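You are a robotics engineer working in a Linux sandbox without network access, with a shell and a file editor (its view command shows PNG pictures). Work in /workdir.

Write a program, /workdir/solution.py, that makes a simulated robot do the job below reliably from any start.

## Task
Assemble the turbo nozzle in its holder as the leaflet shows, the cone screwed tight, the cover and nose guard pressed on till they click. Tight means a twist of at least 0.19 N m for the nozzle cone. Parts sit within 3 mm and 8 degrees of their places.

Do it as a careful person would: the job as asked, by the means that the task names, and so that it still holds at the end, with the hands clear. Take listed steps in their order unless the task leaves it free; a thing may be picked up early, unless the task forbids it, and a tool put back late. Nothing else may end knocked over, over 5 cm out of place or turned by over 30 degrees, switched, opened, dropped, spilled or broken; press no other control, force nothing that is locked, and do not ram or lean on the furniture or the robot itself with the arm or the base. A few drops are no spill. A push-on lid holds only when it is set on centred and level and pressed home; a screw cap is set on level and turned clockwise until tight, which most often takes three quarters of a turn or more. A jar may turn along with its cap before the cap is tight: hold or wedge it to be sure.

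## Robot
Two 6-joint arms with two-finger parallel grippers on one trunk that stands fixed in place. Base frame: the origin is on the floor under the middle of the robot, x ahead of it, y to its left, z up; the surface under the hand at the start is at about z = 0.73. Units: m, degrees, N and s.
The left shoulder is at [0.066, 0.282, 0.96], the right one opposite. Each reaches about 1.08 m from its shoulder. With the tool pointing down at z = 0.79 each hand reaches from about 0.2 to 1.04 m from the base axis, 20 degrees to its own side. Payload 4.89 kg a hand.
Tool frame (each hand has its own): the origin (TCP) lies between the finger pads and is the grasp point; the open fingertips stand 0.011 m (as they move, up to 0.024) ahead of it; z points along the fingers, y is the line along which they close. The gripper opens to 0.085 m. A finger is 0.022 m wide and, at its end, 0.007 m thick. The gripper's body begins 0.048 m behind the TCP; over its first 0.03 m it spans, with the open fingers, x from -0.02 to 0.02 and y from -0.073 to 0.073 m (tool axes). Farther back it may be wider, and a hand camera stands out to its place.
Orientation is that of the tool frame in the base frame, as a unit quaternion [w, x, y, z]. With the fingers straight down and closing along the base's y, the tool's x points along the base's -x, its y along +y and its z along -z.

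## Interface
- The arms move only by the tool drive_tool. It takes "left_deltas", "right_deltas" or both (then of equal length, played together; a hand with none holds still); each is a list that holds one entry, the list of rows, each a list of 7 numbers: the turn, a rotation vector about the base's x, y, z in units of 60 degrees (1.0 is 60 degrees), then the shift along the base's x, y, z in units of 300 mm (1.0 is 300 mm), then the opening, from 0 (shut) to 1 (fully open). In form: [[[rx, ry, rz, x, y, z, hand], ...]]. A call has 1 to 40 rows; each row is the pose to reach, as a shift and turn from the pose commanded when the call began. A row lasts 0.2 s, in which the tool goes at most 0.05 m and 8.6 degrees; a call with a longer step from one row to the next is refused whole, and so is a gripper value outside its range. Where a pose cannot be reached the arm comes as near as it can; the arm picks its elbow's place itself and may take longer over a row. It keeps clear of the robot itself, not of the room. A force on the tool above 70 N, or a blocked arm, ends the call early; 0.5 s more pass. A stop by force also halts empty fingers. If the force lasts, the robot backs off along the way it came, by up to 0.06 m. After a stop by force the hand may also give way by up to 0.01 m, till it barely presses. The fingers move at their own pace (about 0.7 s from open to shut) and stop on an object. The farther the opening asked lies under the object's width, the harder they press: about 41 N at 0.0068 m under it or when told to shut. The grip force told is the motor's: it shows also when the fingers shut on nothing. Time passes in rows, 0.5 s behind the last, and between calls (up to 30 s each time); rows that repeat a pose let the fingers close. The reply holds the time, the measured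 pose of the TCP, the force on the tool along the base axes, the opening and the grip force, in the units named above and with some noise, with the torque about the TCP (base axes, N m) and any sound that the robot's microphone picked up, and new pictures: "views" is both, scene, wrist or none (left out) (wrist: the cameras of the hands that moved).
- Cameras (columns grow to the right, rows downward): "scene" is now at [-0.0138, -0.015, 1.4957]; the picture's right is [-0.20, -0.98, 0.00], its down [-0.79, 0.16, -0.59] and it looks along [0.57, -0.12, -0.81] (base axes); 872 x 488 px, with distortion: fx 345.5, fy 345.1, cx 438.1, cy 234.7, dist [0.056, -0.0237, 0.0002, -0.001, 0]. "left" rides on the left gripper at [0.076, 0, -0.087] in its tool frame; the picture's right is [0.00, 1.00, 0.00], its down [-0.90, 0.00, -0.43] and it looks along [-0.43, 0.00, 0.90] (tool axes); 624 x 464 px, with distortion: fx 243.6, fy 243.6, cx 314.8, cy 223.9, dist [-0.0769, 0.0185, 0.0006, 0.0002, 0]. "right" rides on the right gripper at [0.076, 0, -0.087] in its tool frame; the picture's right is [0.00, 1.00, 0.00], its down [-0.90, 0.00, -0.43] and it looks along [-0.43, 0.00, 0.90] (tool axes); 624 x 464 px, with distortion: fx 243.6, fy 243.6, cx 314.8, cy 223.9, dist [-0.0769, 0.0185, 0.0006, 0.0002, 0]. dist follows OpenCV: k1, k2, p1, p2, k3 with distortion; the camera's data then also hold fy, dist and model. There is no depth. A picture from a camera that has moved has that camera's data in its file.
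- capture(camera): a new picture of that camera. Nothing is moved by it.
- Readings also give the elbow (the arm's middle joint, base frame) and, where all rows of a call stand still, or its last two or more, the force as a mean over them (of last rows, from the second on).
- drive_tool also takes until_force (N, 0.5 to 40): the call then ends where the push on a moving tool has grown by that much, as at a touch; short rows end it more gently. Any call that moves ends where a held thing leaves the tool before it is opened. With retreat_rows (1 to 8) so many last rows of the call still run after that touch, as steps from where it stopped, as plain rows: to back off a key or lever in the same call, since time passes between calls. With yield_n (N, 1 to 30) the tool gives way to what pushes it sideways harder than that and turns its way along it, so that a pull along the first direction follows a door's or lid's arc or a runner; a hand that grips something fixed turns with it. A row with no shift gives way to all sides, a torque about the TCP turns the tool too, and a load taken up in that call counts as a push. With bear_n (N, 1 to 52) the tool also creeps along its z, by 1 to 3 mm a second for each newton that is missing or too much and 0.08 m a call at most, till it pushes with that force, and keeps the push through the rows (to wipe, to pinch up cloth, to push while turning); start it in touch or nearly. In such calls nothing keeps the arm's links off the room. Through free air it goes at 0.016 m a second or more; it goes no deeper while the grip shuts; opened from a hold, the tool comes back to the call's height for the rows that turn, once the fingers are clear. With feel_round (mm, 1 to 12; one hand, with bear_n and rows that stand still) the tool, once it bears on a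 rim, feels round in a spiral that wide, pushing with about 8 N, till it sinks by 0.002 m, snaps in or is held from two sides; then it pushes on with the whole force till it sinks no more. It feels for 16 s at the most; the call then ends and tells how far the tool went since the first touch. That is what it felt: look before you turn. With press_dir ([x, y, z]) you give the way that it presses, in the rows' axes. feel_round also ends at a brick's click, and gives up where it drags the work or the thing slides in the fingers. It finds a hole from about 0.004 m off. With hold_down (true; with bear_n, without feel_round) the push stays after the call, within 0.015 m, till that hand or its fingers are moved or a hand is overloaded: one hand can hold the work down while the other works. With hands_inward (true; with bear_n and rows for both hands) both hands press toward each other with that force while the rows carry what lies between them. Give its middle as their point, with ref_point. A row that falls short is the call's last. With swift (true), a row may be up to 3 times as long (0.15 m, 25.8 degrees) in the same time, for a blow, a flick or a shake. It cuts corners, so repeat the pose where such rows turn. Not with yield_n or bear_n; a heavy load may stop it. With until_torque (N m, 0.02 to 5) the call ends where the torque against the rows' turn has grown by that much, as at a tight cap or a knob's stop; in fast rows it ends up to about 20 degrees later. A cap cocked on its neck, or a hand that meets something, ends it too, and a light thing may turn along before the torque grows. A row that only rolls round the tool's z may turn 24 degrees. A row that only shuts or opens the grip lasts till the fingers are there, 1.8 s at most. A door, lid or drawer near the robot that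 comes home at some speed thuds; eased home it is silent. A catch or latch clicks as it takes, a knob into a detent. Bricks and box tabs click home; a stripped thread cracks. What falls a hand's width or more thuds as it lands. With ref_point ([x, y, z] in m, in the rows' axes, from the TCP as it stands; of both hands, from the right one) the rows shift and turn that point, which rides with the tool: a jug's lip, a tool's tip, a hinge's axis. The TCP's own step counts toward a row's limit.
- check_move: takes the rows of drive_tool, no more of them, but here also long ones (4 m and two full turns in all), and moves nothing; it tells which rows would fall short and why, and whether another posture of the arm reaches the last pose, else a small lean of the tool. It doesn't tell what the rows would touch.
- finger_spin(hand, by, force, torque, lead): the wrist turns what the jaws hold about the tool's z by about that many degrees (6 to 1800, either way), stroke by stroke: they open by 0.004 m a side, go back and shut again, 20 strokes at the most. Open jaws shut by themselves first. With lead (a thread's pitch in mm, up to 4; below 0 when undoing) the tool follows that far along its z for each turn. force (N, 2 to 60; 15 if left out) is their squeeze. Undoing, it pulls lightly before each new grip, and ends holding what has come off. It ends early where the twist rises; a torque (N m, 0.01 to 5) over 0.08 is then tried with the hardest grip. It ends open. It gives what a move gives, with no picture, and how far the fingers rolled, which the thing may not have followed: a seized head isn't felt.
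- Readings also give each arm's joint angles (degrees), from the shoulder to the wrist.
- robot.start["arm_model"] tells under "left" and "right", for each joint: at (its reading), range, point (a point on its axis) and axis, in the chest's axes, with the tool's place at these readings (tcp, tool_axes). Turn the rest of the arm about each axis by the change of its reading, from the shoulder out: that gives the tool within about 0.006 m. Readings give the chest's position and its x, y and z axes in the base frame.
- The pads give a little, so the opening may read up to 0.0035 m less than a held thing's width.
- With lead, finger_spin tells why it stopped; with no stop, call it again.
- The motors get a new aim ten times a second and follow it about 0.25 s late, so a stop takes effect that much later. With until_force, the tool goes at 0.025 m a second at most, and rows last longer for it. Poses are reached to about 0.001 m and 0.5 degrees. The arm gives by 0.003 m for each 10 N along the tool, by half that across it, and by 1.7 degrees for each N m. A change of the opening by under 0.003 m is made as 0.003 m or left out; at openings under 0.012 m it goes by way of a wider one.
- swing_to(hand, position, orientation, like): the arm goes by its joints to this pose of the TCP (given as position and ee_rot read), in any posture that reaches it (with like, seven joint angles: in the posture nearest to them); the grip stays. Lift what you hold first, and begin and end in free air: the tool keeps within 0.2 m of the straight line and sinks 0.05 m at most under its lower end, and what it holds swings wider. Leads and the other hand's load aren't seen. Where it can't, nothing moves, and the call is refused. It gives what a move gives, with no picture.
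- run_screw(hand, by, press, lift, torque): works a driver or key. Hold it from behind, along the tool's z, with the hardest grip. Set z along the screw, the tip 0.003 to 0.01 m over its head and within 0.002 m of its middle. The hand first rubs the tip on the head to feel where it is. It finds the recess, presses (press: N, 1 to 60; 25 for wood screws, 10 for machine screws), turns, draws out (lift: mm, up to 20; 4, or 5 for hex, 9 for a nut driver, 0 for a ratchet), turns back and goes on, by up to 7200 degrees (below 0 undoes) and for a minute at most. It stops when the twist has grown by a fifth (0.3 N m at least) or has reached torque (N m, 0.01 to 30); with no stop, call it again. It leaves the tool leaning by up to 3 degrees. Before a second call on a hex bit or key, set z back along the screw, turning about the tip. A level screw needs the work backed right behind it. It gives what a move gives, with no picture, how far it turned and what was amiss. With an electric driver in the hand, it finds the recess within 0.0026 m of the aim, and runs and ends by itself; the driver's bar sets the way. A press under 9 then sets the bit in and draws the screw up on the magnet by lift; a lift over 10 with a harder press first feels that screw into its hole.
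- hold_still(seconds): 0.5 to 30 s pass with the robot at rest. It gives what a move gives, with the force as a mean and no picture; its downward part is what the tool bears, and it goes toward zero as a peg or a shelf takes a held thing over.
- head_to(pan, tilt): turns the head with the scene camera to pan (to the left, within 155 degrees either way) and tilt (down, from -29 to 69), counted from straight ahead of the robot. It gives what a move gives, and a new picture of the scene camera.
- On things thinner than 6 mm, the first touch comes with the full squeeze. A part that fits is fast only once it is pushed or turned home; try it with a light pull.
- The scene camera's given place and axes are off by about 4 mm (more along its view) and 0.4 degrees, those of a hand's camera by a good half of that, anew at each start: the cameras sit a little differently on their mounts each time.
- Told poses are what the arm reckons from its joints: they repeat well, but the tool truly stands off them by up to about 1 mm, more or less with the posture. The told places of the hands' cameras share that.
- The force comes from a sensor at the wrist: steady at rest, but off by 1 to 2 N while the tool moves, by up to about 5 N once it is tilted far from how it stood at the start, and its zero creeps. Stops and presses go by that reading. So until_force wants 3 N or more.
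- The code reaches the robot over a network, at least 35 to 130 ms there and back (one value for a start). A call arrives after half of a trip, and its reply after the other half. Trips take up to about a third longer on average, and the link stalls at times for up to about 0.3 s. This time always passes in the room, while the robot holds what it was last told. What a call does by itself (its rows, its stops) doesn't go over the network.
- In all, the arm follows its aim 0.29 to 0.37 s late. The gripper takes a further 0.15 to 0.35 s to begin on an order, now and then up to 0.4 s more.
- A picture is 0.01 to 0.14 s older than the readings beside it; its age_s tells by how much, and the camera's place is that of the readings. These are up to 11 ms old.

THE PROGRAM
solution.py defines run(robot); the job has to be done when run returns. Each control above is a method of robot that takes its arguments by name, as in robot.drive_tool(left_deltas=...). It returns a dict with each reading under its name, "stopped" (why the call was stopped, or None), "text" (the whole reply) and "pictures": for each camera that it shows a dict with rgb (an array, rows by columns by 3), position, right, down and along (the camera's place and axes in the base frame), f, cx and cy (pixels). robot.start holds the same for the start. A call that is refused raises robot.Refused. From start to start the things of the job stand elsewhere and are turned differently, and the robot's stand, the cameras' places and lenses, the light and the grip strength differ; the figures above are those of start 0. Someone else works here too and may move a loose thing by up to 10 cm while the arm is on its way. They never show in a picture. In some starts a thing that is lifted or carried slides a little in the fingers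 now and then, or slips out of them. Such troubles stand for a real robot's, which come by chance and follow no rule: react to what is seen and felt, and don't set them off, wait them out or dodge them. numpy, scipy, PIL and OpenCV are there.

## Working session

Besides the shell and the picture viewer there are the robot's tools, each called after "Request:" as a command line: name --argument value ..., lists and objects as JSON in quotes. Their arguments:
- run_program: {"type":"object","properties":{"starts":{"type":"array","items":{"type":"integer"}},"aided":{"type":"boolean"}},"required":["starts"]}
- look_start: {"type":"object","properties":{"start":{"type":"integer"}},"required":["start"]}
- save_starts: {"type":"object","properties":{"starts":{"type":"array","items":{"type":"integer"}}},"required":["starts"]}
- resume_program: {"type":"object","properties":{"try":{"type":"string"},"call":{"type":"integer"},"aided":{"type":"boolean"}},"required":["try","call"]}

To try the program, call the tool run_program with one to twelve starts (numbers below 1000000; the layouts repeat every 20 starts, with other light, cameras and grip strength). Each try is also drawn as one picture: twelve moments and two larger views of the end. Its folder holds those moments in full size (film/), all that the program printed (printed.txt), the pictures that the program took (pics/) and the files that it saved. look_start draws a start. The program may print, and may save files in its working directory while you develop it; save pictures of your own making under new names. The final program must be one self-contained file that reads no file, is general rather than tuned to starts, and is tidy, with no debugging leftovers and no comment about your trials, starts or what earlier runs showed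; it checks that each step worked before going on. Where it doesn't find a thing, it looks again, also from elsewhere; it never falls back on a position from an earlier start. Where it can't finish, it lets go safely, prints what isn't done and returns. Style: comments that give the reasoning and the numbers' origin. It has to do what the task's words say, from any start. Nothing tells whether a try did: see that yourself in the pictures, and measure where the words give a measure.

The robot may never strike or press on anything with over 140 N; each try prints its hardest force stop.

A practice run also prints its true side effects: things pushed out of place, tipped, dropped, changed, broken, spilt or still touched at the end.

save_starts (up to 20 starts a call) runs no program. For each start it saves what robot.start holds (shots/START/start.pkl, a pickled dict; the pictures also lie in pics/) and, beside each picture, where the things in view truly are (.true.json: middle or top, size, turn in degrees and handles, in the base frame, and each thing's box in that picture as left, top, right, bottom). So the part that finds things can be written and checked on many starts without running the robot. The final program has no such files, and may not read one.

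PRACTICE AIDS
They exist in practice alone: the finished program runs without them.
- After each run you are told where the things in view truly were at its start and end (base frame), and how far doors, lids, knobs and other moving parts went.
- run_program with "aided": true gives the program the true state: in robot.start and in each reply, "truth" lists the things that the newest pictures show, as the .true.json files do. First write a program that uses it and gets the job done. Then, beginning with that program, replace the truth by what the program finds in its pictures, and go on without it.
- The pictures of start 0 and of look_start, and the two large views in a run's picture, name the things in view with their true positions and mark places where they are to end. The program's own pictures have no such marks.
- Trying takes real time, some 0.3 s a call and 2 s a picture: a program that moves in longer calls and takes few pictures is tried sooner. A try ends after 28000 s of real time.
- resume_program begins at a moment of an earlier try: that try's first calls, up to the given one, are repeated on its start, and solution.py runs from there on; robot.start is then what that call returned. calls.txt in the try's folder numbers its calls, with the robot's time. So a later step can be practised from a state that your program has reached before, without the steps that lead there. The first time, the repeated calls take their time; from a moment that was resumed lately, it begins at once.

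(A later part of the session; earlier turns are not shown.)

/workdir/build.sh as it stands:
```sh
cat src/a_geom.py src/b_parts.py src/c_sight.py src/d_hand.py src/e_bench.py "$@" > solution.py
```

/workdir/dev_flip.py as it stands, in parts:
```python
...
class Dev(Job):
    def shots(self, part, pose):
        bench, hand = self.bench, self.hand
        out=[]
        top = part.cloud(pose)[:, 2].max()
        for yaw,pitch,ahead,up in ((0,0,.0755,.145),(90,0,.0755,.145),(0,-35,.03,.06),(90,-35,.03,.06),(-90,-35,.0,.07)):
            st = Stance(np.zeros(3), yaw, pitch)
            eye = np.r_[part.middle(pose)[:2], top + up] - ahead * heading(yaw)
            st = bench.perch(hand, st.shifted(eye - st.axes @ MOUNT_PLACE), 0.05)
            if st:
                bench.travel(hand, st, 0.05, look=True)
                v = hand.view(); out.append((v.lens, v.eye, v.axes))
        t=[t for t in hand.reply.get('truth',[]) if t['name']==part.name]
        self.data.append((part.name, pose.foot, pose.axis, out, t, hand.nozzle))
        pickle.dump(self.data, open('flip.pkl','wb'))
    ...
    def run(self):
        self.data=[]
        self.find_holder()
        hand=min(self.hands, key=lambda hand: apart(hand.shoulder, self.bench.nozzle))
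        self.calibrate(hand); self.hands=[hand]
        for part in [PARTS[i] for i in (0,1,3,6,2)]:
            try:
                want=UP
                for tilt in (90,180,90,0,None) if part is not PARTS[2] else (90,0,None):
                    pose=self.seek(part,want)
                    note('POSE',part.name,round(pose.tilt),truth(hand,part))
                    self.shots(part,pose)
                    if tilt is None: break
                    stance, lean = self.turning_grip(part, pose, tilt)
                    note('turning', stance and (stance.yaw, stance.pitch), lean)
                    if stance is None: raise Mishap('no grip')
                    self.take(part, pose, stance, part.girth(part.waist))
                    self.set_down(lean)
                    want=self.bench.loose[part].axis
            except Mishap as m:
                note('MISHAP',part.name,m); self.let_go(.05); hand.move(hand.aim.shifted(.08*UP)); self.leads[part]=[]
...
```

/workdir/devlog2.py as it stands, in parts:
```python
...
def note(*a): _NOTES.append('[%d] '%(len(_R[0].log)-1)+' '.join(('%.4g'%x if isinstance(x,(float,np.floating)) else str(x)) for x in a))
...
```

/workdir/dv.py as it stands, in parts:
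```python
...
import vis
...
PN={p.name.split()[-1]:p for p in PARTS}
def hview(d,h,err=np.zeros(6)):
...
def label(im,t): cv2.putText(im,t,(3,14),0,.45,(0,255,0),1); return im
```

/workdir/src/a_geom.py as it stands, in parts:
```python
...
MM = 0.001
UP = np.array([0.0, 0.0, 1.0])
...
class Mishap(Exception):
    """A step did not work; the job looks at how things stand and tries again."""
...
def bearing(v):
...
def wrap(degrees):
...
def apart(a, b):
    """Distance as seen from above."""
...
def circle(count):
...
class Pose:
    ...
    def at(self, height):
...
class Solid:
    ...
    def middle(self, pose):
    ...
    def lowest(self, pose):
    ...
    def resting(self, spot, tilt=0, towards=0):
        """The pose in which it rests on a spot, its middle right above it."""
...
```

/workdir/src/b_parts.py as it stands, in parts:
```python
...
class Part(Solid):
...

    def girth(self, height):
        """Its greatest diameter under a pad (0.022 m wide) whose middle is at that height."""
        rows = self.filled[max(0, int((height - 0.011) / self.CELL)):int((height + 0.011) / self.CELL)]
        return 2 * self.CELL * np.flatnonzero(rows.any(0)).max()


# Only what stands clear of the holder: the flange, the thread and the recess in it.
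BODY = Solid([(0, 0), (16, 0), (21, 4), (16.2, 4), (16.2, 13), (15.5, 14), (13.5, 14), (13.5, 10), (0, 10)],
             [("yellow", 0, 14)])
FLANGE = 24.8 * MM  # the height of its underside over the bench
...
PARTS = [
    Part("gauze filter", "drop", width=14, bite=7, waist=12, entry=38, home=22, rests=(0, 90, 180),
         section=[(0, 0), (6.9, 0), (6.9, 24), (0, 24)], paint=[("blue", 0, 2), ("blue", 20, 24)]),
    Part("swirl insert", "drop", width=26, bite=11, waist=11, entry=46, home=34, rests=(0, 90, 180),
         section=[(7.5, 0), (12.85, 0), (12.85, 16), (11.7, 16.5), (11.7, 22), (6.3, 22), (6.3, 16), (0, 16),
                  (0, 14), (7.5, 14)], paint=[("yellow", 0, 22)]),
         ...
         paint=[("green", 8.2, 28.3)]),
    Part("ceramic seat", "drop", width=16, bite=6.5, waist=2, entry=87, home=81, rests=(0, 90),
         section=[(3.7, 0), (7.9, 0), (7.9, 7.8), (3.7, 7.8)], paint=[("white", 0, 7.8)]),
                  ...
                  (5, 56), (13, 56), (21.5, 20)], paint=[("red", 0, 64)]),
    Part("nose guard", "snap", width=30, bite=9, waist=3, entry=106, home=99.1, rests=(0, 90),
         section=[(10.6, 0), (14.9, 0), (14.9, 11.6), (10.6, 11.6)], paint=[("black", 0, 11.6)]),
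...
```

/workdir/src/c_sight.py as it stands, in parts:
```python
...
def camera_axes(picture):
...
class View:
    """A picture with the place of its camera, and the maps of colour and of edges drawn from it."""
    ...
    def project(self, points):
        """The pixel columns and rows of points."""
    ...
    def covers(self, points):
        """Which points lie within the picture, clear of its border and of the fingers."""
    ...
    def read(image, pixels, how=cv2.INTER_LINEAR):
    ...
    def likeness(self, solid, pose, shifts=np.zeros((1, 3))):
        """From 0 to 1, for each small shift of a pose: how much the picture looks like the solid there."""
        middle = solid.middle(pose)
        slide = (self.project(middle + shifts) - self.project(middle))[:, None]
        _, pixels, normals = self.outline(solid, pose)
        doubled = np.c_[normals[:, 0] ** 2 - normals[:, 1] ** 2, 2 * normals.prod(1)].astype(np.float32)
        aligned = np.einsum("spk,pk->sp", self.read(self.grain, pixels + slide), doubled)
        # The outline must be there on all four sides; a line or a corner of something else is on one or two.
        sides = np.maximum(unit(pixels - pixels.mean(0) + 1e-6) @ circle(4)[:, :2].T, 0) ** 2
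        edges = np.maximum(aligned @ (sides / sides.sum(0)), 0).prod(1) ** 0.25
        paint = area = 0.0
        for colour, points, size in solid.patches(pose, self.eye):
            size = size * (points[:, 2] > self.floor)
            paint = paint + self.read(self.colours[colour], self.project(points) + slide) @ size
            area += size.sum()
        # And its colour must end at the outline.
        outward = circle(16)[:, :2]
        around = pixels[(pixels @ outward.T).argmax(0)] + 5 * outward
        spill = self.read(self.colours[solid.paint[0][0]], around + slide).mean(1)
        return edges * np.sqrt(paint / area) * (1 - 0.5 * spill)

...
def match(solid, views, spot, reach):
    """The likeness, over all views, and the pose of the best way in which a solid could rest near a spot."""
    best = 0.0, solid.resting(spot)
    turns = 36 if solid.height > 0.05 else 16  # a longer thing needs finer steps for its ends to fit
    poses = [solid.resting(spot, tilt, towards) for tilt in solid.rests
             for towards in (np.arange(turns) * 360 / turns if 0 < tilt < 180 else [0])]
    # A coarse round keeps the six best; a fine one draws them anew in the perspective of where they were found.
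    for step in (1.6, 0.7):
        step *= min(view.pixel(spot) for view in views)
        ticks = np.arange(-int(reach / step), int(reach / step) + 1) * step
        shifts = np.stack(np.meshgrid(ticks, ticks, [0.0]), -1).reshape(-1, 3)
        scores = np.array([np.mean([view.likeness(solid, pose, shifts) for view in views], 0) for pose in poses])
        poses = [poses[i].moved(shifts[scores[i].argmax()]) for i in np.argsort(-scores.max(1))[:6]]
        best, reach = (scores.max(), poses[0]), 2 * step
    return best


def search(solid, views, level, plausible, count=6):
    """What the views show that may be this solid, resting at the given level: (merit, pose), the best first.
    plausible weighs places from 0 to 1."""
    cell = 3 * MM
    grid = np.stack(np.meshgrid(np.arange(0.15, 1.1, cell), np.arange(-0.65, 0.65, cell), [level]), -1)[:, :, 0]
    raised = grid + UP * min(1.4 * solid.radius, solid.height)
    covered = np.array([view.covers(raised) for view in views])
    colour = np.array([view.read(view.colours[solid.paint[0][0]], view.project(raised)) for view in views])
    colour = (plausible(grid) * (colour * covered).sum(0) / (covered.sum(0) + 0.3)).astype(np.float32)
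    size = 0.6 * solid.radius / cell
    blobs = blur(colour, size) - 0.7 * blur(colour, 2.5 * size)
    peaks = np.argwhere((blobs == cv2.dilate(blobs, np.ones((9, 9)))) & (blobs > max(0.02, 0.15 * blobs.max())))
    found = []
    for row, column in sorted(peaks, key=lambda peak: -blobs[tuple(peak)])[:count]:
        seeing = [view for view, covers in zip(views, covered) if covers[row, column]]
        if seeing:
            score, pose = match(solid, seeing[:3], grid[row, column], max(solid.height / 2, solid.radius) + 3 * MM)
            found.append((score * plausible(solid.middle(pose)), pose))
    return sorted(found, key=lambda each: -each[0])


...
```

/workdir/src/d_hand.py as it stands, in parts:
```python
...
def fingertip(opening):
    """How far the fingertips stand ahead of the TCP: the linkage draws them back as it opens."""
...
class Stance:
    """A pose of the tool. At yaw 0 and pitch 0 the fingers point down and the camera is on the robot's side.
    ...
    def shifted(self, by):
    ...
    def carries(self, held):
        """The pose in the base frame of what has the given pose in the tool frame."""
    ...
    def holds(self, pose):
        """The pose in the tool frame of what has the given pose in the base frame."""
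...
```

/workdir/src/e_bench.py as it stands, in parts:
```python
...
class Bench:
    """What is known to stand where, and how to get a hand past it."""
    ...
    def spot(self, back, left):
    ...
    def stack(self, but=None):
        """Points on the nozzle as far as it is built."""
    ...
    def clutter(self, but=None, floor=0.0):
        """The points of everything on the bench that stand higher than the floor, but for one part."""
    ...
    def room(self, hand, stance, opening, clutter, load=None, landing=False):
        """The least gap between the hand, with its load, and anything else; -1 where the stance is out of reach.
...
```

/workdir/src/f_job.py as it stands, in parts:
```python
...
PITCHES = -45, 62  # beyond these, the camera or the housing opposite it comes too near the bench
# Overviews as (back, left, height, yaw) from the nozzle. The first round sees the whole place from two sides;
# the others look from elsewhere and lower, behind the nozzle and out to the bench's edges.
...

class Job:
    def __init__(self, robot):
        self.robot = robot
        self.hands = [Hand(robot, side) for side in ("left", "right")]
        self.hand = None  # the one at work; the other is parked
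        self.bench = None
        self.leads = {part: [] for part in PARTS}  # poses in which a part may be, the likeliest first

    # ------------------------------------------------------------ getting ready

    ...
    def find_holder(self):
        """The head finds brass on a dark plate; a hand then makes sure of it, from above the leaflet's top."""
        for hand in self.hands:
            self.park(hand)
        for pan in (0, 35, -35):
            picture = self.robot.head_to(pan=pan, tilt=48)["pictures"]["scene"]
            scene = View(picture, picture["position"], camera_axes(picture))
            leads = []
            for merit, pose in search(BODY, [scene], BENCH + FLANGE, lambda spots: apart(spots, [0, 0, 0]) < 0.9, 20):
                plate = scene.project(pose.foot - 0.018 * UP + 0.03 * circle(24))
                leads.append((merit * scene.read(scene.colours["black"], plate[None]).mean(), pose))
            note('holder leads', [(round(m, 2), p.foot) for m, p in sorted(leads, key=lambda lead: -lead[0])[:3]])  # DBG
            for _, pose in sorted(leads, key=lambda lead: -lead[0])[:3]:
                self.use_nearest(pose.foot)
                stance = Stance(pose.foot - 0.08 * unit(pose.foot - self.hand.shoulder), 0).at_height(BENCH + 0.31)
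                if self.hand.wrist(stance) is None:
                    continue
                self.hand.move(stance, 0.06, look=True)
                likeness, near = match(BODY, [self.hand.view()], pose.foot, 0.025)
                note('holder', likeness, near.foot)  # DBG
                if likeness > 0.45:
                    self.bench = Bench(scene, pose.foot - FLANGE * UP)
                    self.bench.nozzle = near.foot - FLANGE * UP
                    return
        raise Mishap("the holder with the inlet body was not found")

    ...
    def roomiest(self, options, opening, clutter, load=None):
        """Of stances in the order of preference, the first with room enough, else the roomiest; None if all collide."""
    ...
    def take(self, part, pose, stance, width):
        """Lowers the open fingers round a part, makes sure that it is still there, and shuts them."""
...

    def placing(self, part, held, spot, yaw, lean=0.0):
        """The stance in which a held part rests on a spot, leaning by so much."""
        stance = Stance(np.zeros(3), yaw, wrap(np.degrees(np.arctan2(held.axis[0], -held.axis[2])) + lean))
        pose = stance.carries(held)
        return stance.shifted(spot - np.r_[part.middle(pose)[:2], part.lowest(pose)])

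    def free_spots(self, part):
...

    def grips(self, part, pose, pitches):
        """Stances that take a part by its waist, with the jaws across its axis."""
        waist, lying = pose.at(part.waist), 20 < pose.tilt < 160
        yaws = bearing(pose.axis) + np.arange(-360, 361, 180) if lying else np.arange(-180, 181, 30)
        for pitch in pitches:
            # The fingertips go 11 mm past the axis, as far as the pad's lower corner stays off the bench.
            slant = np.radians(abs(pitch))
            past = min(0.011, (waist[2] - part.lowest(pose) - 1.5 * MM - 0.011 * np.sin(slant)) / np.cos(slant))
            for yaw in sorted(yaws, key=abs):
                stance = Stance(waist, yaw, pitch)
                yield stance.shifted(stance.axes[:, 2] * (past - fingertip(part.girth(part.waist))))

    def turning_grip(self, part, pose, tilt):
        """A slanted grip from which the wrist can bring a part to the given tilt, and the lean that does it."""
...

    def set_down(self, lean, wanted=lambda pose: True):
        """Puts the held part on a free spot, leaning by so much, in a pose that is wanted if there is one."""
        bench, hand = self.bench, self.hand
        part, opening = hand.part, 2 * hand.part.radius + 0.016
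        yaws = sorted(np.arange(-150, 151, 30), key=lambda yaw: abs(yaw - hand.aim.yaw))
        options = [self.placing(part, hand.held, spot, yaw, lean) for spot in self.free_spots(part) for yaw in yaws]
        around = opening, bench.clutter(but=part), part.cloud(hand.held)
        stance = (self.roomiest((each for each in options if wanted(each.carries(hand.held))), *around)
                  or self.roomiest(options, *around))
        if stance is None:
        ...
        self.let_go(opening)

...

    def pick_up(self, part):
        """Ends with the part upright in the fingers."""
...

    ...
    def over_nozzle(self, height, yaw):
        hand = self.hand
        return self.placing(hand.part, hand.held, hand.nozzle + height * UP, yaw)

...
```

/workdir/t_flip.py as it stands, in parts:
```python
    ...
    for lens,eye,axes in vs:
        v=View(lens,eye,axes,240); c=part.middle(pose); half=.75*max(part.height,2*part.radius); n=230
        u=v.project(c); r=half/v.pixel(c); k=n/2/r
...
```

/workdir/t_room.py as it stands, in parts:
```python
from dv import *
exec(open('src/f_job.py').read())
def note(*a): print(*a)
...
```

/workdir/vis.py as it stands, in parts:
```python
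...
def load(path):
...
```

View /workdir/o.png

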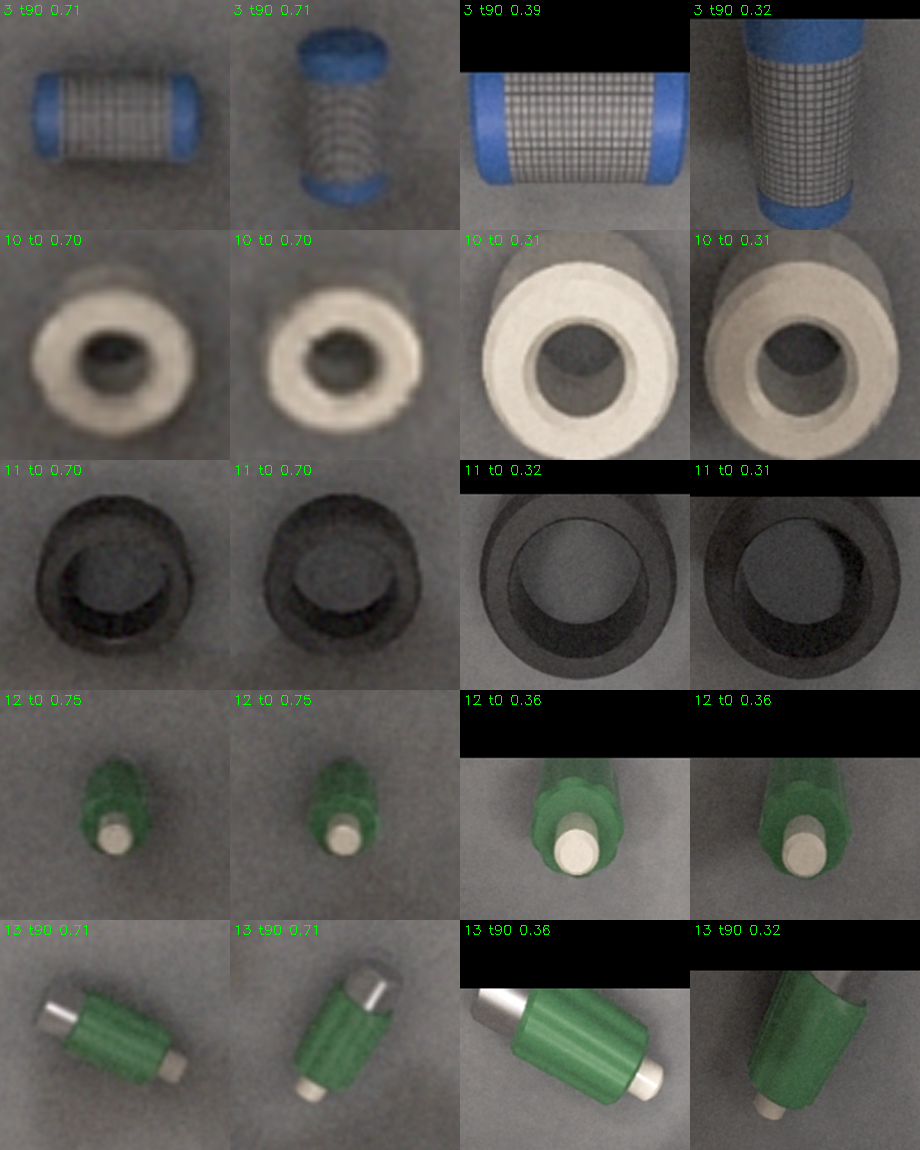

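```bash
cd /workdir && python3 - <<'E'
p='src/f_job.py'; s=open(p).read()
old=s[s.index("    def grips(self, part, pose, pitches):"):s.index("    def set_down(self, lean")]
new='''    def grip_to_turn(self, part, pose, pitches, tilt=None):
        """A grip across a part's axis from which the wrist can bring it to a tilt, or else just lift it.
        Gives the stance and the pitch at which to put it down; None for both if the hand has no room."""
        yaws = bearing(pose.axis) + np.arange(-360, 361, 180) if 15 < pose.tilt < 165 else np.arange(-180, 181, 30)
        options = {}
        for pitch in pitches:
            for yaw in sorted(yaws, key=abs):
                stance = Stance(pose.at(part.waist), yaw, pitch)
                held = stance.holds(pose)
                for after in [pitch] if tilt is None else [wrap(righting(held) + lean) for lean in {tilt, -tilt}]:
                    if PITCHES[0] - 1 < after < PITCHES[1] + 1:
                        options[stance.shifted(stance.axes @ pad_offset(part, held, pitch, after))] = after
        stance = self.roomiest(options, 2 * part.radius + 0.016, self.bench.clutter(part, part.lowest(pose) + MM))
        return stance, options.get(stance)

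'''
s=s.replace(old,new)
s=s.replace('''    def placing(self, part, held, spot, yaw, lean=0.0):
        """The stance in which a held part rests on a spot, leaning by so much."""
        stance = Stance(np.zeros(3), yaw, wrap(np.degrees(np.arctan2(held.axis[0], -held.axis[2])) + lean))
        pose = stance.carries(held)
        return stance.shifted(spot - np.r_[part.middle(pose)[:2], part.lowest(pose)])
''','''    def placing(self, spot, yaw, pitch):
        """The stance in which the held part rests on a spot."""
        stance, part = Stance(np.zeros(3), yaw, pitch), self.hand.part
        pose = stance.carries(self.hand.held)
        return stance.shifted(spot - np.r_[part.middle(pose)[:2], part.lowest(pose)])
''')
s=s.replace('''def set_down(self, lean, wanted=lambda pose: True):
        """Puts the held part on a free spot, leaning by so much,''','''def set_down(self, pitch, wanted=lambda pose: True):
        """Puts the held part on a free spot, with the hand at this pitch,''')
s=s.replace("self.placing(part, hand.held, spot, yaw, lean) for","self.placing(spot, yaw, pitch) for")
s=s.replace("return self.placing(hand.part, hand.held, hand.nozzle + height * UP, yaw)","return self.placing(hand.nozzle + height * UP, yaw, righting(hand.held))")
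old=s[s.index("        stance, lean = self.turning_grip(part, pose, tilt)"):s.index("    def pick_up(self, part):")]
new='''        stance, pitch = self.grip_to_turn(part, pose, SLANTS, tilt)
        note('turning', stance and (stance.yaw, stance.pitch), pitch)  # DBG
        if stance:
            self.take(part, pose, stance, 2 * part.radius)
            return self.set_down(pitch)
        stance, pitch = self.grip_to_turn(part, pose, (0, -20, 20))
        if stance is None:
            raise Mishap("the fingers have no room beside it")
        self.take(part, pose, stance, 2 * part.radius)
        self.set_down(pitch, lambda after: self.grip_to_turn(part, after, SLANTS, tilt)[0] is not None)

'''
s=s.replace(old,new)
s=s.replace('''# Overviews as''','''SLANTS = 0, -20, 20, -40, -45, -34, 57, 62, 51, 45  # pitches to take a part at for turning it, the handiest first
# Overviews as''')
s=s.replace('''class Job:
''','''def righting(held):
    """The pitch of the hand at which a held part is upright."""
    return np.degrees(np.arctan2(held.axis[0], -held.axis[2]))


def pad_offset(part, held, before, after):
    """The shift of the TCP from a part's waist, in tool axes, for turning it between two pitches of the hand.
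    The pads are 22 mm wide, so beside a small part a corner of them meets the bench. They must clear it when they
    take the part and have half of its widest stretch between them; then they let it go from as low as they can."""
    tips = np.stack(np.meshgrid(np.arange(-15, 15, 0.5), [0], np.arange(-12, 12, 0.5)), -1).reshape(-1, 3) * MM
    widest = part.section[part.section[:, 0] == part.radius, 1]
    line = held.at(np.linspace(*widest, 30))
    share = ((abs(line[:, 0] - tips[:, :1]) < 0.011) & (line[:, 2] < tips[:, 2:])).mean(1)
    corner = []
    for pitch in (before, after):
        stance = Stance(np.zeros(3), 0, pitch)
        corner.append(tips @ stance.axes[2] - 0.011 * abs(stance.axes[2, 0]) - part.lowest(stance.carries(held)) - MM)
    cost = (corner[0] < 0) + np.maximum(0.5 - share, 0) + np.maximum(-corner[1], 0)
    cost += 0.05 * np.linalg.norm(tips - [0, 0, 0.011], axis=1)
    return tips[cost.argmin()] - [0, 0, fingertip(2 * part.radius)]


class Job:
''')
open(p,'w').write(s)
p='src/b_parts.py'; s=open(p).read()
old=s[s.index("\n    def girth(self"):s.index("\n\n# Only what stands clear")]
s=s.replace(old,"")
s=s.replace('bite=6.5, waist=2,','bite=6.5, waist=4,').replace('bite=9, waist=3,','bite=9, waist=6,').replace('bite=11, waist=11,','bite=11, waist=9,')
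s=s.replace('''entry=38, home=22, rests=(0, 90, 180),''','''entry=38, home=22, rests=(0, 90),''').replace('("blue", 0, 2), ("blue", 20, 24)','("blue", 0, 3.5), ("blue", 20.5, 24)')
open(p,'w').write(s)
p='dev_flip.py'; s=open(p).read()
s=s.replace("(0,0,.0755,.145),(90,0,.0755,.145),(0,-35,.03,.06),(90,-35,.03,.06),(-90,-35,.0,.07)","(0,0,.0755,.145),(90,0,.0755,.145),(0,-30,.055,.07),(90,-30,.055,.07)")
s=s.replace("self.turning_grip(part, pose, tilt)","self.grip_to_turn(part, pose, SLANTS, tilt)").replace("part.girth(part.waist)","2*part.radius").replace("(0,1,3,6,2)","(3,6,1,2,0)")
open(p,'w').write(s)
p='src/c_sight.py'; s=open(p).read()
s=s.replace("turns = 36 if solid.height > 0.05 else 16","turns = 36 if solid.height > 0.03 else 20")
open(p,'w').write(s)
E
cat > t_pad.py <<'E'
from dv import *
exec(open('src/f_job.py').read())
for part in PARTS:
    for tilt,p,q in ((0,-40,50),(part.rests[1],-40,part.rests[1]-40),(part.rests[1],57,57-part.rests[1])):
        pose=part.resting(np.zeros(3),tilt,180 if p<0 else 0); st=Stance(pose.at(part.waist),0,p); held=st.holds(pose)
        o=pad_offset(part,held,p,q)+[0,0,fingertip(2*part.radius)]
        c=[]
        for pitch in (p,q):
            s=Stance(np.zeros(3),0,pitch); c.append(round(1e3*(o@s.axes[2]-.011*abs(s.axes[2,0])-part.lowest(s.carries(held))),1))
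        print(part.name,tilt,p,q,round(righting(held)),o*1e3,c)
E
python3 t_pad.py; sh build.sh src/f_job.py dev_flip.py devlog2.py
```

```text
gauze filter 0 -40 50 -40 [4. 0. 1.] [np.float64(1.6), np.float64(0.9)]
gauze filter 90 -40 50 50 [-5.5  0.   3. ] [np.float64(1.1), np.float64(-2.6)]
gauze filter 90 57 -33 -33 [5.5 0.  2. ] [np.float64(1.2), np.float64(1.3)]
swirl insert 0 -40 50 -40 [-2.   0.   2.5] [np.float64(1.3), np.float64(1.3)]
swirl insert 90 -40 50 50 [3.5 0.  3. ] [np.float64(1.2), np.float64(1.3)]
swirl insert 90 57 -33 -33 [-1.  0.  3.] [np.float64(1.2), np.float64(1.0)]
rotor 0 -40 50 -40 [6.  0.  4.5] [np.float64(2.6), np.float64(1.1)]
rotor 90 -40 50 50 [-6.   0.   4.5] [np.float64(1.1), np.float64(1.1)]
rotor 90 57 -33 -33 [7.5 0.  7. ] [np.float64(1.1), np.float64(1.1)]
ceramic seat 0 -40 50 -40 [-6.5  0.   0. ] [np.float64(1.1), np.float64(-5.5)]
ceramic seat 90 -40 50 50 [-0.5  0.   0. ] [np.float64(1.2), np.float64(-4.8)]
ceramic seat 90 57 -33 -33 [3. 0. 0.] [np.float64(1.2), np.float64(-3.6)]
nozzle cone 0 -40 50 -40 [-1.5  0.  10. ] [np.float64(1.2), np.float64(4.9)]
nozzle cone 102 -40 62 62 [ 1.  0. 11.] [np.float64(7.1), np.float64(1.0)]
nozzle cone 102 57 -45 -45 [-1.5  0.  10. ] [np.float64(7.3), np.float64(1.2)]
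nozzle cover 0 -40 50 -40 [-3.5  0.   8. ] [np.float64(1.1), np.float64(8.4)]
nozzle cover 102 -40 62 62 [3.5 0.  9. ] [np.float64(9.4), np.float64(1.2)]
nozzle cover 102 57 -45 -45 [-3.5  0.   8. ] [np.float64(9.1), np.float64(1.0)]
nose guard 0 -40 50 -40 [-4.5  0.   1. ] [np.float64(1.1), np.float64(2.4)]
nose guard 90 -40 50 50 [7. 0. 3.] [np.float64(1.0), np.float64(1.0)]
nose guard 90 57 -33 -33 [-4.5  0.   1.5] [np.float64(1.1), np.float64(1.2)]
```

Request:
run_program --starts '[26]' --aided true

```text
start 26: the program ran to its end; ended at 206 s after 53 calls; force stops 0; side effects: none; picture: runs/028_start26/film.png
truly, at the start (base frame, m): gauze filter middle [0.691, 0.112, 0.742], turned -71.0 degrees; swirl insert middle [0.666, -0.065, 0.741], turned 57.0 degrees; rotor middle [0.505, -0.305, 0.748], turned 64.0 degrees; ceramic seat middle [0.364, -0.099, 0.734], turned -67.0 degrees; nozzle cone middle [0.428, 0.065, 0.749], turned -122.0 degrees; nozzle cover middle [0.616, -0.27, 0.752], turned -48.0 degrees; nose guard middle [0.506, -0.149, 0.736], turned 31.0 degrees; yellow tray middle [0.605, 0.21, 0.741], turned -90.0 degrees; nozzle inlet body middle [0.605, -0.12, 0.751], turned -90.0 degrees
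truly, at the end (base frame, m): gauze filter middle [0.691, 0.112, 0.742], turned -71.0 degrees; swirl insert middle [0.666, -0.065, 0.741], turned 57.0 degrees; rotor middle [0.505, -0.305, 0.748], turned 64.0 degrees; ceramic seat middle [0.296, -0.082, 0.734], turned -69.0 degrees; nozzle cone middle [0.428, 0.065, 0.749], turned -122.0 degrees; nozzle cover middle [0.616, -0.27, 0.752], turned -48.0 degrees; nose guard middle [0.506, -0.149, 0.736], turned 31.0 degrees; nozzle inlet body middle [0.605, -0.12, 0.751], turned -90.0 degrees; leaflet middle [0.879, -0.12, 0.863], turned -90.0 degrees; new piston middle [0.545, 0.485, 0.752], turned -90.0 degrees; yellow tray middle [0.605, 0.21, 0.741], turned -90.0 degrees; rusty piston middle [0.705, 0.555, 0.752], turned -90.0 degrees
truly, parts that move: light switch rocker turns from -7 (shut) to 7 (open) degrees: 7 at the start, 7 to 7 on the way, 7 at the end
CRASH ZeroDivisionError: float division by zero
```

```bash
cd /workdir && grep -v "survey\|holder\|POSE\|between\|over spot" runs/028_start26/notes.txt | cut -c1-110; python3 t_flip.py 028 0,1,2,5,6,7
```

```text
[20] calibrated right 8 0.7533 [ 604.83 -119.78  730.86] [0.85 1.57 2.35] [ 0.38  0.12 -0.12]
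[26] not there ceramic seat 0.08176
[29] not there ceramic seat 0.09417
[33] seen ceramic seat 0.12 [415.32  43.68 739.52] tilt 90 148 dz 0.8 T(296 -82 734 t0 y-69)
[42] seen ceramic seat 0.17 [ 606.53 -164.07  731.73] tilt 0 0 dz -3 T(296 -82 734 t0 y-69)
[44] seen ceramic seat 0.19 [415.83  42.97 739.46] tilt 90 -33 dz 0.7 T(296 -82 734 t0 y-69)
[47] seen ceramic seat 0.09 [607.56 -75.64 734.76] tilt 0 0 dz 0 T(296 -82 734 t0 y-69)
[53] Traceback (most recent call last):
  File "solution.py", line 1156, in run
    try: _run0(r)
         ~~~~~^^^
  File "solution.py", line 1127, in run
    def run(robot): Dev(robot).run()
                    ~~~~~~~~~~~~~~^^
  File "solution.py", line 1115, in run
    pose=self.seek(part,want)
  File "solution.py", line 1101, in seek
    pose = self.find(part)
  File "solution.py", line 838, in find
    ~~~~~~~~~~~^^^^^^^^^^^
    found = search(part, views, hand.nozzle[2], bench.plausible)
  File "solution.py", line 365, in search
    score, pose = match(solid, seeing[:3], grid[row, column], max(solid.height / 2, solid.radius) + 3 * MM)
                  ~~~~~^^^^^^^^^^^^^^^^^^^^^^^^^^^^^^^^^^^^^^^^^^^^^^^^^^^^^^^^^^^^^^^^^^^^^^^^^^^^^^^^^^^^
  File "solution.py", line 343, in match
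    scores = np.array([np.mean([view.likeness(solid, pose, shifts) for view in views], 0) for pose in poses])
                                ~~~~~~~~~~~~~^^^^^^^^^^^^^^^^^^^^^
  File "solution.py", line 309, in likeness
    return edges * np.sqrt(paint / area) * (1 - 0.5 * spill)
                           ~~~~~~^~~~~~
ZeroDivisionError: float division by zero
Traceback (most recent call last):
  File "/workdir/t_flip.py", line 2, in <module>
    D=pickle.load(open(glob.glob(f'runs/{sys.argv[1]}*/flip.pkl')[0],'rb'))
                       ~~~~~~~~~~~~~~~~~~~~~~~~~~~~~~~~~~~~~~~~~~^^^
IndexError: list index out of range
```

```bash
cd /workdir && grep "survey ceramic" runs/028_start26/notes.txt | cut -c1-150; python3 - <<'E'
from dv import *
log=pickle.load(open('runs/028_start26/log.pkl','rb'))
ims=[]
for i in range(21,54):
    d=log[i][2]
    if 'right' in d.get('pictures',{}):
        v=hview(d,'right'); t=[t for t in d['truth'] if 'seat' in t['name']]
        c=np.array(t[0]['centre']) if t else np.array([.296,-.082,.734])
        print(i,np.array(d['right_position'])*1e3,bool(t),c*1e3,v.project(c),v.covers(c))
        if i in (22,23,26,38): ims.append(label(d['pictures']['right']['rgb'][:,:,::-1].copy(),str(i)))
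cv2.imwrite('o.png',np.vstack([np.hstack(ims[:2]),np.hstack(ims[2:4])]) if len(ims)>3 else np.hstack(ims))
E
```

```text
[25] survey ceramic seat [(0.52, array([363., -99.]), 0), (0.31, array([ 717., -407.]), 90)]
[39] survey ceramic seat [(0.25, array([ 606., -161.]), 0), (0.25, array([420.,  58.]), 90)]
22 [ 644.9 -120.5 1001.1] True [364. -99. 734.] [ 331.45 -100.2 ] False
23 [ 455.1 -117.  1000.4] True [364. -99. 734.] [327.18  97.7 ] True
24 [ 567.     0.8 1000.9] True [364. -99. 734.] [466.08  90.9 ] True
25 [ 562.5 -239.  1000.8] True [364. -99. 734.] [158.66  61.52] True
26 [362.8 -99.5 778.7] True [296. -82. 734.] [203.93 217.92] True
29 [ 717.5 -407.   787.1] True [296. -82. 734.] [-3919.84 -2572.39] False
32 [414.7  54.2 816.6] True [296. -82. 734.] [202.4  339.02] False
33 [414.7  54.4 807.3] True [296. -82. 734.] [73.37 35.73] True
34 [657.4   9.  920.8] True [296. -82. 734.] [ 580.15 -387.97] False
35 [ 652.8 -250.4  920.7] True [296. -82. 734.] [ 104.65 -561.21] False
36 [ 482.3 -267.7  920.9] True [296. -82. 734.] [83.32 84.41] True
38 [487.3  32.7 921. ] True [296. -82. 734.] [507.88 143.64] True
39 [ 384.4 -116.1  920.7] True [296. -82. 734.] [346.49  95.38] True
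40 [ 605.7 -161.   788.9] True [296. -82. 734.] [-244.8   109.96] False
42 [ 605.6 -160.8  808.5] True [296. -82. 734.] [  707.79 -1225.86] False
43 [420.3  57.6 816.5] True [296. -82. 734.] [196.99 340.27] False
44 [420.   57.6 816.5] True [296. -82. 734.] [76.76 28.98] True
45 [605.5 -77.9 788.8] True [296. -82. 734.] [-124.19  240.7 ] False
47 [605.4 -77.8 808.4] True [296. -82. 734.] [  280.1  -1219.06] False
48 [609.9 160.3 980.8] True [296. -82. 734.] [  24.58 -189.14] False
49 [388.3  84.  980.7] True [296. -82. 734.] [181.37 100.04] True
50 [ 382.8 -265.7  980.7] True [296. -82. 734.] [458.02  99.5 ] True
51 [ 644.6 -120.7  900.7] True [296. -82. 734.] [470.98 339.54] False
53 [ 644.6 -120.1  900.8] True [296. -82. 734.] [124.35 315.47] False
```

View /workdir/o.png

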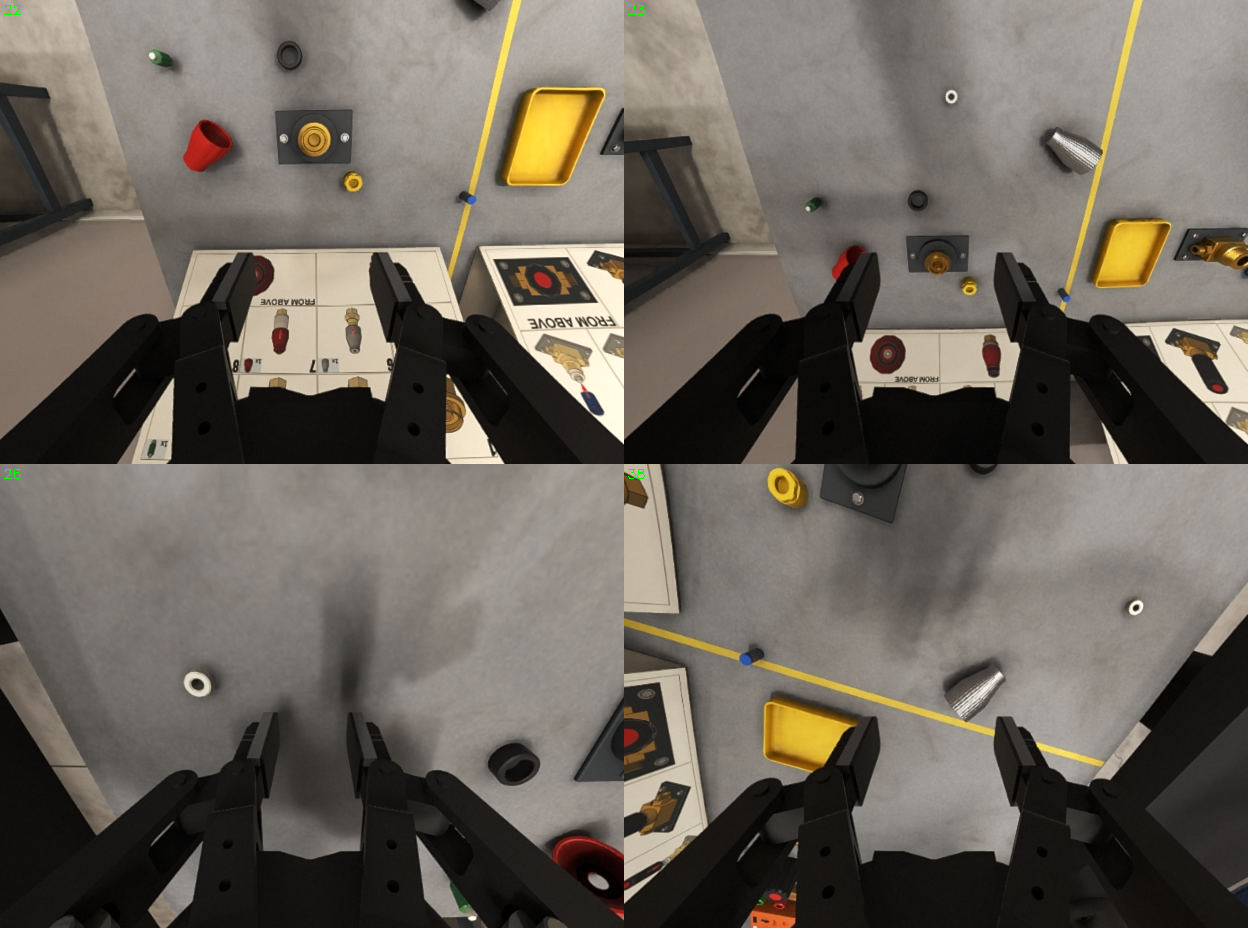

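```bash
cd /workdir && cat > t_s.py <<'E'
from dv import *
log=pickle.load(open('runs/028_start26/log.pkl','rb'))
err=np.r_[np.array([0.85,1.57,2.35])*1e-3,np.radians([.38,.12,-.12])]
views=[hview(log[i][2],'right',err) for i in (34,35,36,38,39)]
p=log[5][2]['pictures']['scene']
b=Bench(View(p,p['position'],camera_axes(p)),np.array([.6048,-.1198,.7309]))
part=PN['seat']; c=np.array([.296,-.082,.7309])
for v in views:
    if v.covers(c): print(match(part,[v],c,.01)[0], v.read(v.colours['white'],v.project(c+.0078*UP+.006*circle(8))[None]))
m=match(part,views[2:],c,.011); print(m[0],m[1].tilt)
for f in search(part,views,.7309,b.plausible,20): print(round(f[0],2),part.middle(f[1])*1e3)
E
python3 t_s.py
```

```text
0.4816556704790596 [[1. 1. 1. 1. 1. 1. 1. 1.]]
0.5281213459188487 [[1.   0.96 0.92 1.   1.   1.   0.99 1.  ]]
0.7735058466284268 [[1. 1. 1. 1. 1. 1. 1. 1.]]
0.544746638397113 0.0
0.42 [295.97 -82.2  734.8 ]
0.25 [ 605.63 -161.    734.8 ]
0.25 [420.25  58.05 738.8 ]
0.23 [605.63 -77.8  734.8 ]
0.19 [454.26 111.98 738.8 ]
0.15 [ 649.63 -406.44  738.8 ]
0.1 [ 504.   -315.03  734.8 ]
0.05 [ 515.01 -406.61  738.8 ]
0.05 [ 418.72 -205.62  738.8 ]
0.04 [ 655.04 -312.11  738.8 ]
0.04 [ 553.72 -407.    738.8 ]
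0.04 [ 595.99 -408.27  738.8 ]
0.04 [ 552.81 -243.46  738.8 ]
0.04 [ 481.57 -405.32  738.8 ]
0.03 [ 468.61 -406.39  738.8 ]
0.03 [ 386.84 -193.11  738.8 ]
0.0 [795.22  89.59 738.8 ]
0.0 [794.65   3.23 738.8 ]
0.0 [ 788.69 -198.22  738.8 ]
0.0 [784.98  -7.04 738.8 ]
```

```bash
cd /workdir && python3 - <<'E'
p='src/b_parts.py'; s=open(p).read()
s=s.replace('''section=[(0, 0), (6.9, 0), (6.9, 24), (0, 24)], paint=[("blue", 0, 3.5), ("blue", 20.5, 24)]''','''section=[(0, 0), (6.9, 0), (6.9, 3.6), (6.9, 20.4), (6.9, 24), (0, 24)],
         paint=[("blue", 0, 3.6), ("blue", 20.4, 24)]''')
open(p,'w').write(s)
p='src/f_job.py'; s=open(p).read()
s=s.replace("np.linspace(*widest, 30)","np.linspace(widest.min(), widest.max(), 30)")
s=s.replace("lambda spots: apart(spots, [0, 0, 0]) < 0.9, 20)","lambda spots: apart(spots, [0, 0, 0]) < 0.9)")
open(p,'w').write(s)
p='src/c_sight.py'; s=open(p).read()
s=s.replace("paint = area = 0.0\n","paint, area = 0.0, 1e-12\n")
s=s.replace("def search(solid, views, level, plausible, count=6):","def search(solid, views, level, plausible):").replace("[:count]:","[:20]:")
open(p,'w').write(s)
E
sed -i 's/,b.plausible,20)/,b.plausible)[:2]/' t_s.py; cat >> t_s.py <<'E'
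views=[hview(log[i][2],'right',err) for i in (22,23,24,25)]
for part in PARTS:
    t=time.time(); f=search(part,views,.7309,b.plausible); print(part.name,len(f),[round(float(x[0]),2) for x in f[:3]],round(time.time()-t,1))
E
python3 t_s.py | tail -9; nproc; sh build.sh src/f_job.py dev_flip.py devlog2.py
```

```text
0.42 [295.97 -82.2  734.8 ]
0.25 [ 605.63 -161.    734.8 ]
gauze filter 1 [0.62] 0.1
swirl insert 9 [0.84, 0.16, 0.08] 0.9
rotor 1 [0.5] 0.3
ceramic seat 20 [0.52, 0.31, 0.29] 1.1
nozzle cone 20 [0.36, 0.22, 0.22] 8.6
nozzle cover 1 [0.88] 0.5
nose guard 17 [0.64, 0.31, 0.3] 1.5
2
```

Request:
run_program --starts '[26]' --aided true

```text
start 26: the program ran to its end; ended at 1077 s after 379 calls; force stops 0; side effects: none; picture: runs/029_start26/film.png
truly, at the start (base frame, m): gauze filter middle [0.691, 0.112, 0.742], turned -71.0 degrees; swirl insert middle [0.666, -0.065, 0.741], turned 57.0 degrees; rotor middle [0.505, -0.305, 0.748], turned 64.0 degrees; ceramic seat middle [0.364, -0.099, 0.734], turned -67.0 degrees; nozzle cone middle [0.428, 0.065, 0.749], turned -122.0 degrees; nozzle cover middle [0.616, -0.27, 0.752], turned -48.0 degrees; nose guard middle [0.506, -0.149, 0.736], turned 31.0 degrees; yellow tray middle [0.605, 0.21, 0.741], turned -90.0 degrees; nozzle inlet body middle [0.605, -0.12, 0.751], turned -90.0 degrees
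truly, at the end (base frame, m): gauze filter middle [0.413, -0.217, 0.737], turned -90.0 degrees; swirl insert middle [0.666, -0.065, 0.741], turned 57.0 degrees; rotor middle [0.415, -0.117, 0.748], turned 63.0 degrees; ceramic seat middle [0.496, -0.066, 0.734], turned 81.0 degrees; nozzle cone middle [0.428, 0.065, 0.749], turned -122.0 degrees; nozzle cover middle [0.616, -0.27, 0.752], turned -48.0 degrees; nose guard middle [0.494, -0.168, 0.736], turned 103.0 degrees; nozzle inlet body middle [0.605, -0.12, 0.751], turned -90.0 degrees; new piston middle [0.545, 0.485, 0.752], turned -90.0 degrees; yellow tray middle [0.605, 0.21, 0.741], turned -90.0 degrees; rusty piston middle [0.705, 0.555, 0.752], turned -90.0 degrees
```

```bash
cd /workdir && grep -v "survey\|holder\|POSE\|between\|over spot\|turning" runs/029_start26/notes.txt | cut -c1-110; python3 t_flip.py 029 0,1,2,5,6,7
```

```text
[20] calibrated right 8 0.7547 [ 604.82 -119.79  730.9 ] [0.95 1.35 2.32] [ 0.3   0.09 -0.09]
[27] seen ceramic seat 0.4 [363.48 -98.49 735.05] tilt 0 0 dz 0.2 T(364 -99 734 t0 y-67)
[40] shut ceramic seat 0.0161 28.0 [ 0.2 -0.4 -0.8] T(364 -99 735 t0 y-67)
[46] touch 4.851 [-1.3  3.2  0.3]
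[51] seen ceramic seat 0.57 [495.35 -69.15 739.45] tilt 90 91 dz 0.6 T(496 -69 738 t90 y180)
[66] shut ceramic seat 0.0161 29.9 [ 2.  -1.2 -0.1] T(496 -69 738 t90 y180)
[72] touch 3.917 [-1.6  2.8  1.2]
[77] seen ceramic seat 0.53 [496.46 -69.38 734.89] tilt 0 0 dz 0.1 T(497 -70 734 t180 y125)
[90] shut ceramic seat 0.0161 31.0 [-1.3  0.5 -0.5] T(497 -70 735 t180 y125)
[96] touch 5.264 [ 3.1 -0.2  1.2]
[101] seen ceramic seat 0.31 [497.26 -67.54 738.77] tilt 90 30 dz -0 T(497 -68 738 t90 y120)
[107] seen ceramic seat 0.45 [496.99 -67.18 739.29] tilt 90 27 dz 0.5 T(497 -68 738 t90 y120)
[122] shut ceramic seat 0.0161 29.9 [-1.8  1.4 -0.1] T(497 -67 738 t90 y119)
[128] touch 3.767 [ 3.7 -0.5  0.6]
[133] seen ceramic seat 0.47 [496.05 -66.36 735.05] tilt 0 0 dz 0.2 T(496 -66 734 t0 y81)
[142] not there nose guard 0.009874
[148] seen nose guard 0.61 [ 448.2  -159.12  736.81] tilt 0 0 dz 0.1 T(448 -159 736 t0 y28)
[163] shut nose guard 0.0299 27.9 [ 0.1 -0.6 -0.2] T(449 -159 737 t0 y27)
[169] touch -0.6061 [-0.3  2.2  0.6]
[174] seen nose guard 0.64 [ 499.52 -163.74  745.68] tilt 90 -60 dz -0.1 T(500 -164 745 t90 y30)
[189] shut nose guard 0.0299 26.5 [ 0.9 -1.6 -0.2] T(500 -165 745 t90 y30)
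[195] touch 0.579 [-0.5  2.2  0.4]
[200] seen nose guard 0.64 [ 494.   -168.1   737.21] tilt 0 0 dz 0.5 T(494 -168 736 t180 y90)
[215] shut nose guard 0.0299 32.4 [-1.4  0.3 -0.3] T(494 -168 737 t180 y90)
[221] touch -0.2712 [2.5 0.1 1.1]
[226] seen nose guard 0.64 [ 494.19 -165.29  745.73] tilt 90 180 dz -0.1 T(494 -165 745 t90 y90)
[241] shut nose guard 0.0299 33.0 [-1.4  0.  -0.5] T(494 -166 745 t90 y90)
[247] touch -0.1447 [2.2 0.2 0.4]
[252] seen nose guard 0.65 [ 494.34 -167.82  736.85] tilt 0 0 dz 0.1 T(494 -168 736 t0 y103)
[264] seen swirl insert 0.81 [665.49 -64.87 741.97] tilt 0 0 dz 0.1 T(666 -65 741 t0 y57)
[279] MISHAP swirl insert it is no longer where it was
[284] seen rotor 0.68 [ 504.75 -305.01  748.73] tilt 0 0 dz -0.1 T(505 -305 748 t0 y64)
[299] shut rotor 0.0156 24.4 [ 0.7 -1.9 -0.1] T(505 -305 749 t0 y64)
[305] touch -0.6578 [-0.2  1.9  0.5]
[310] seen rotor 0.44 [ 414.61 -116.07  738.51] tilt 90 -60 dz -0.2 T(415 -116 738 t90 y30)
[323] shut rotor 0.0156 24.2 [-0.4  1.   0.4] T(415 -116 738 t90 y30)
[329] touch -0.4872 [ 1.5 -2.1  0.8]
[334] seen rotor 0.63 [ 415.21 -117.11  748.9 ] tilt 0 0 dz 0.1 T(415 -117 748 t0 y63)
[344] seen gauze filter 0.8 [691.51 112.68 742.6 ] tilt 0 0 dz -0.3 T(691 112 742 t0 y-71)
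[359] shut gauze filter 0.0141 23.9 [-1.3 -0.2  0. ] T(692 113 743 t0 y-71)
[365] touch -0.8002 [ 2.  -0.1  1.8]
[370] seen gauze filter 0.63 [ 412.6  -217.19  737.75] tilt 90 -180 dz -0.1 T(413 -217 737 t90 y-90)
[377] MISHAP gauze filter no grip
[(0, ' seat', 0), (1, ' seat', 90), (2, ' seat', 180), (3, ' seat', 90), (4, ' seat', 0), (5, 'guard', 0), (6, 'guard', 90), (7, 'guard', 180), (8, 'guard', 90), (9, 'guard', 0), (10, 'nsert', 0), (11, 'rotor', 0), (12, 'rotor', 90), (13, 'rotor', 0), (14, 'ilter', 0), (15, 'ilter', 90)]
```

```bash
cd /workdir && python3 t_flip.py 029 0,2,5,7 > /dev/null; grep "^\[27[0-9]\]" runs/029_start26/notes.txt; python3 - <<'E'
from dv import *
log=pickle.load(open('runs/029_start26/log.pkl','rb'))
for i in range(274,280):
    if log[i][2].get('pictures'): print(i); im=log[i][2]['pictures']['right']['rgb'][:,:,::-1]
o=cv2.imread('o.png'); im=cv2.resize(im[100:330,200:430],(460,460)); 
cv2.imwrite('o.png',np.hstack([o,np.vstack([im,im*0])]))
E
```

```text
[271] turning (30, -40) 50
[278] between swirl insert 0 T(666 -65 741 t0 y57)
[279] MISHAP swirl insert it is no longer where it was
278
```

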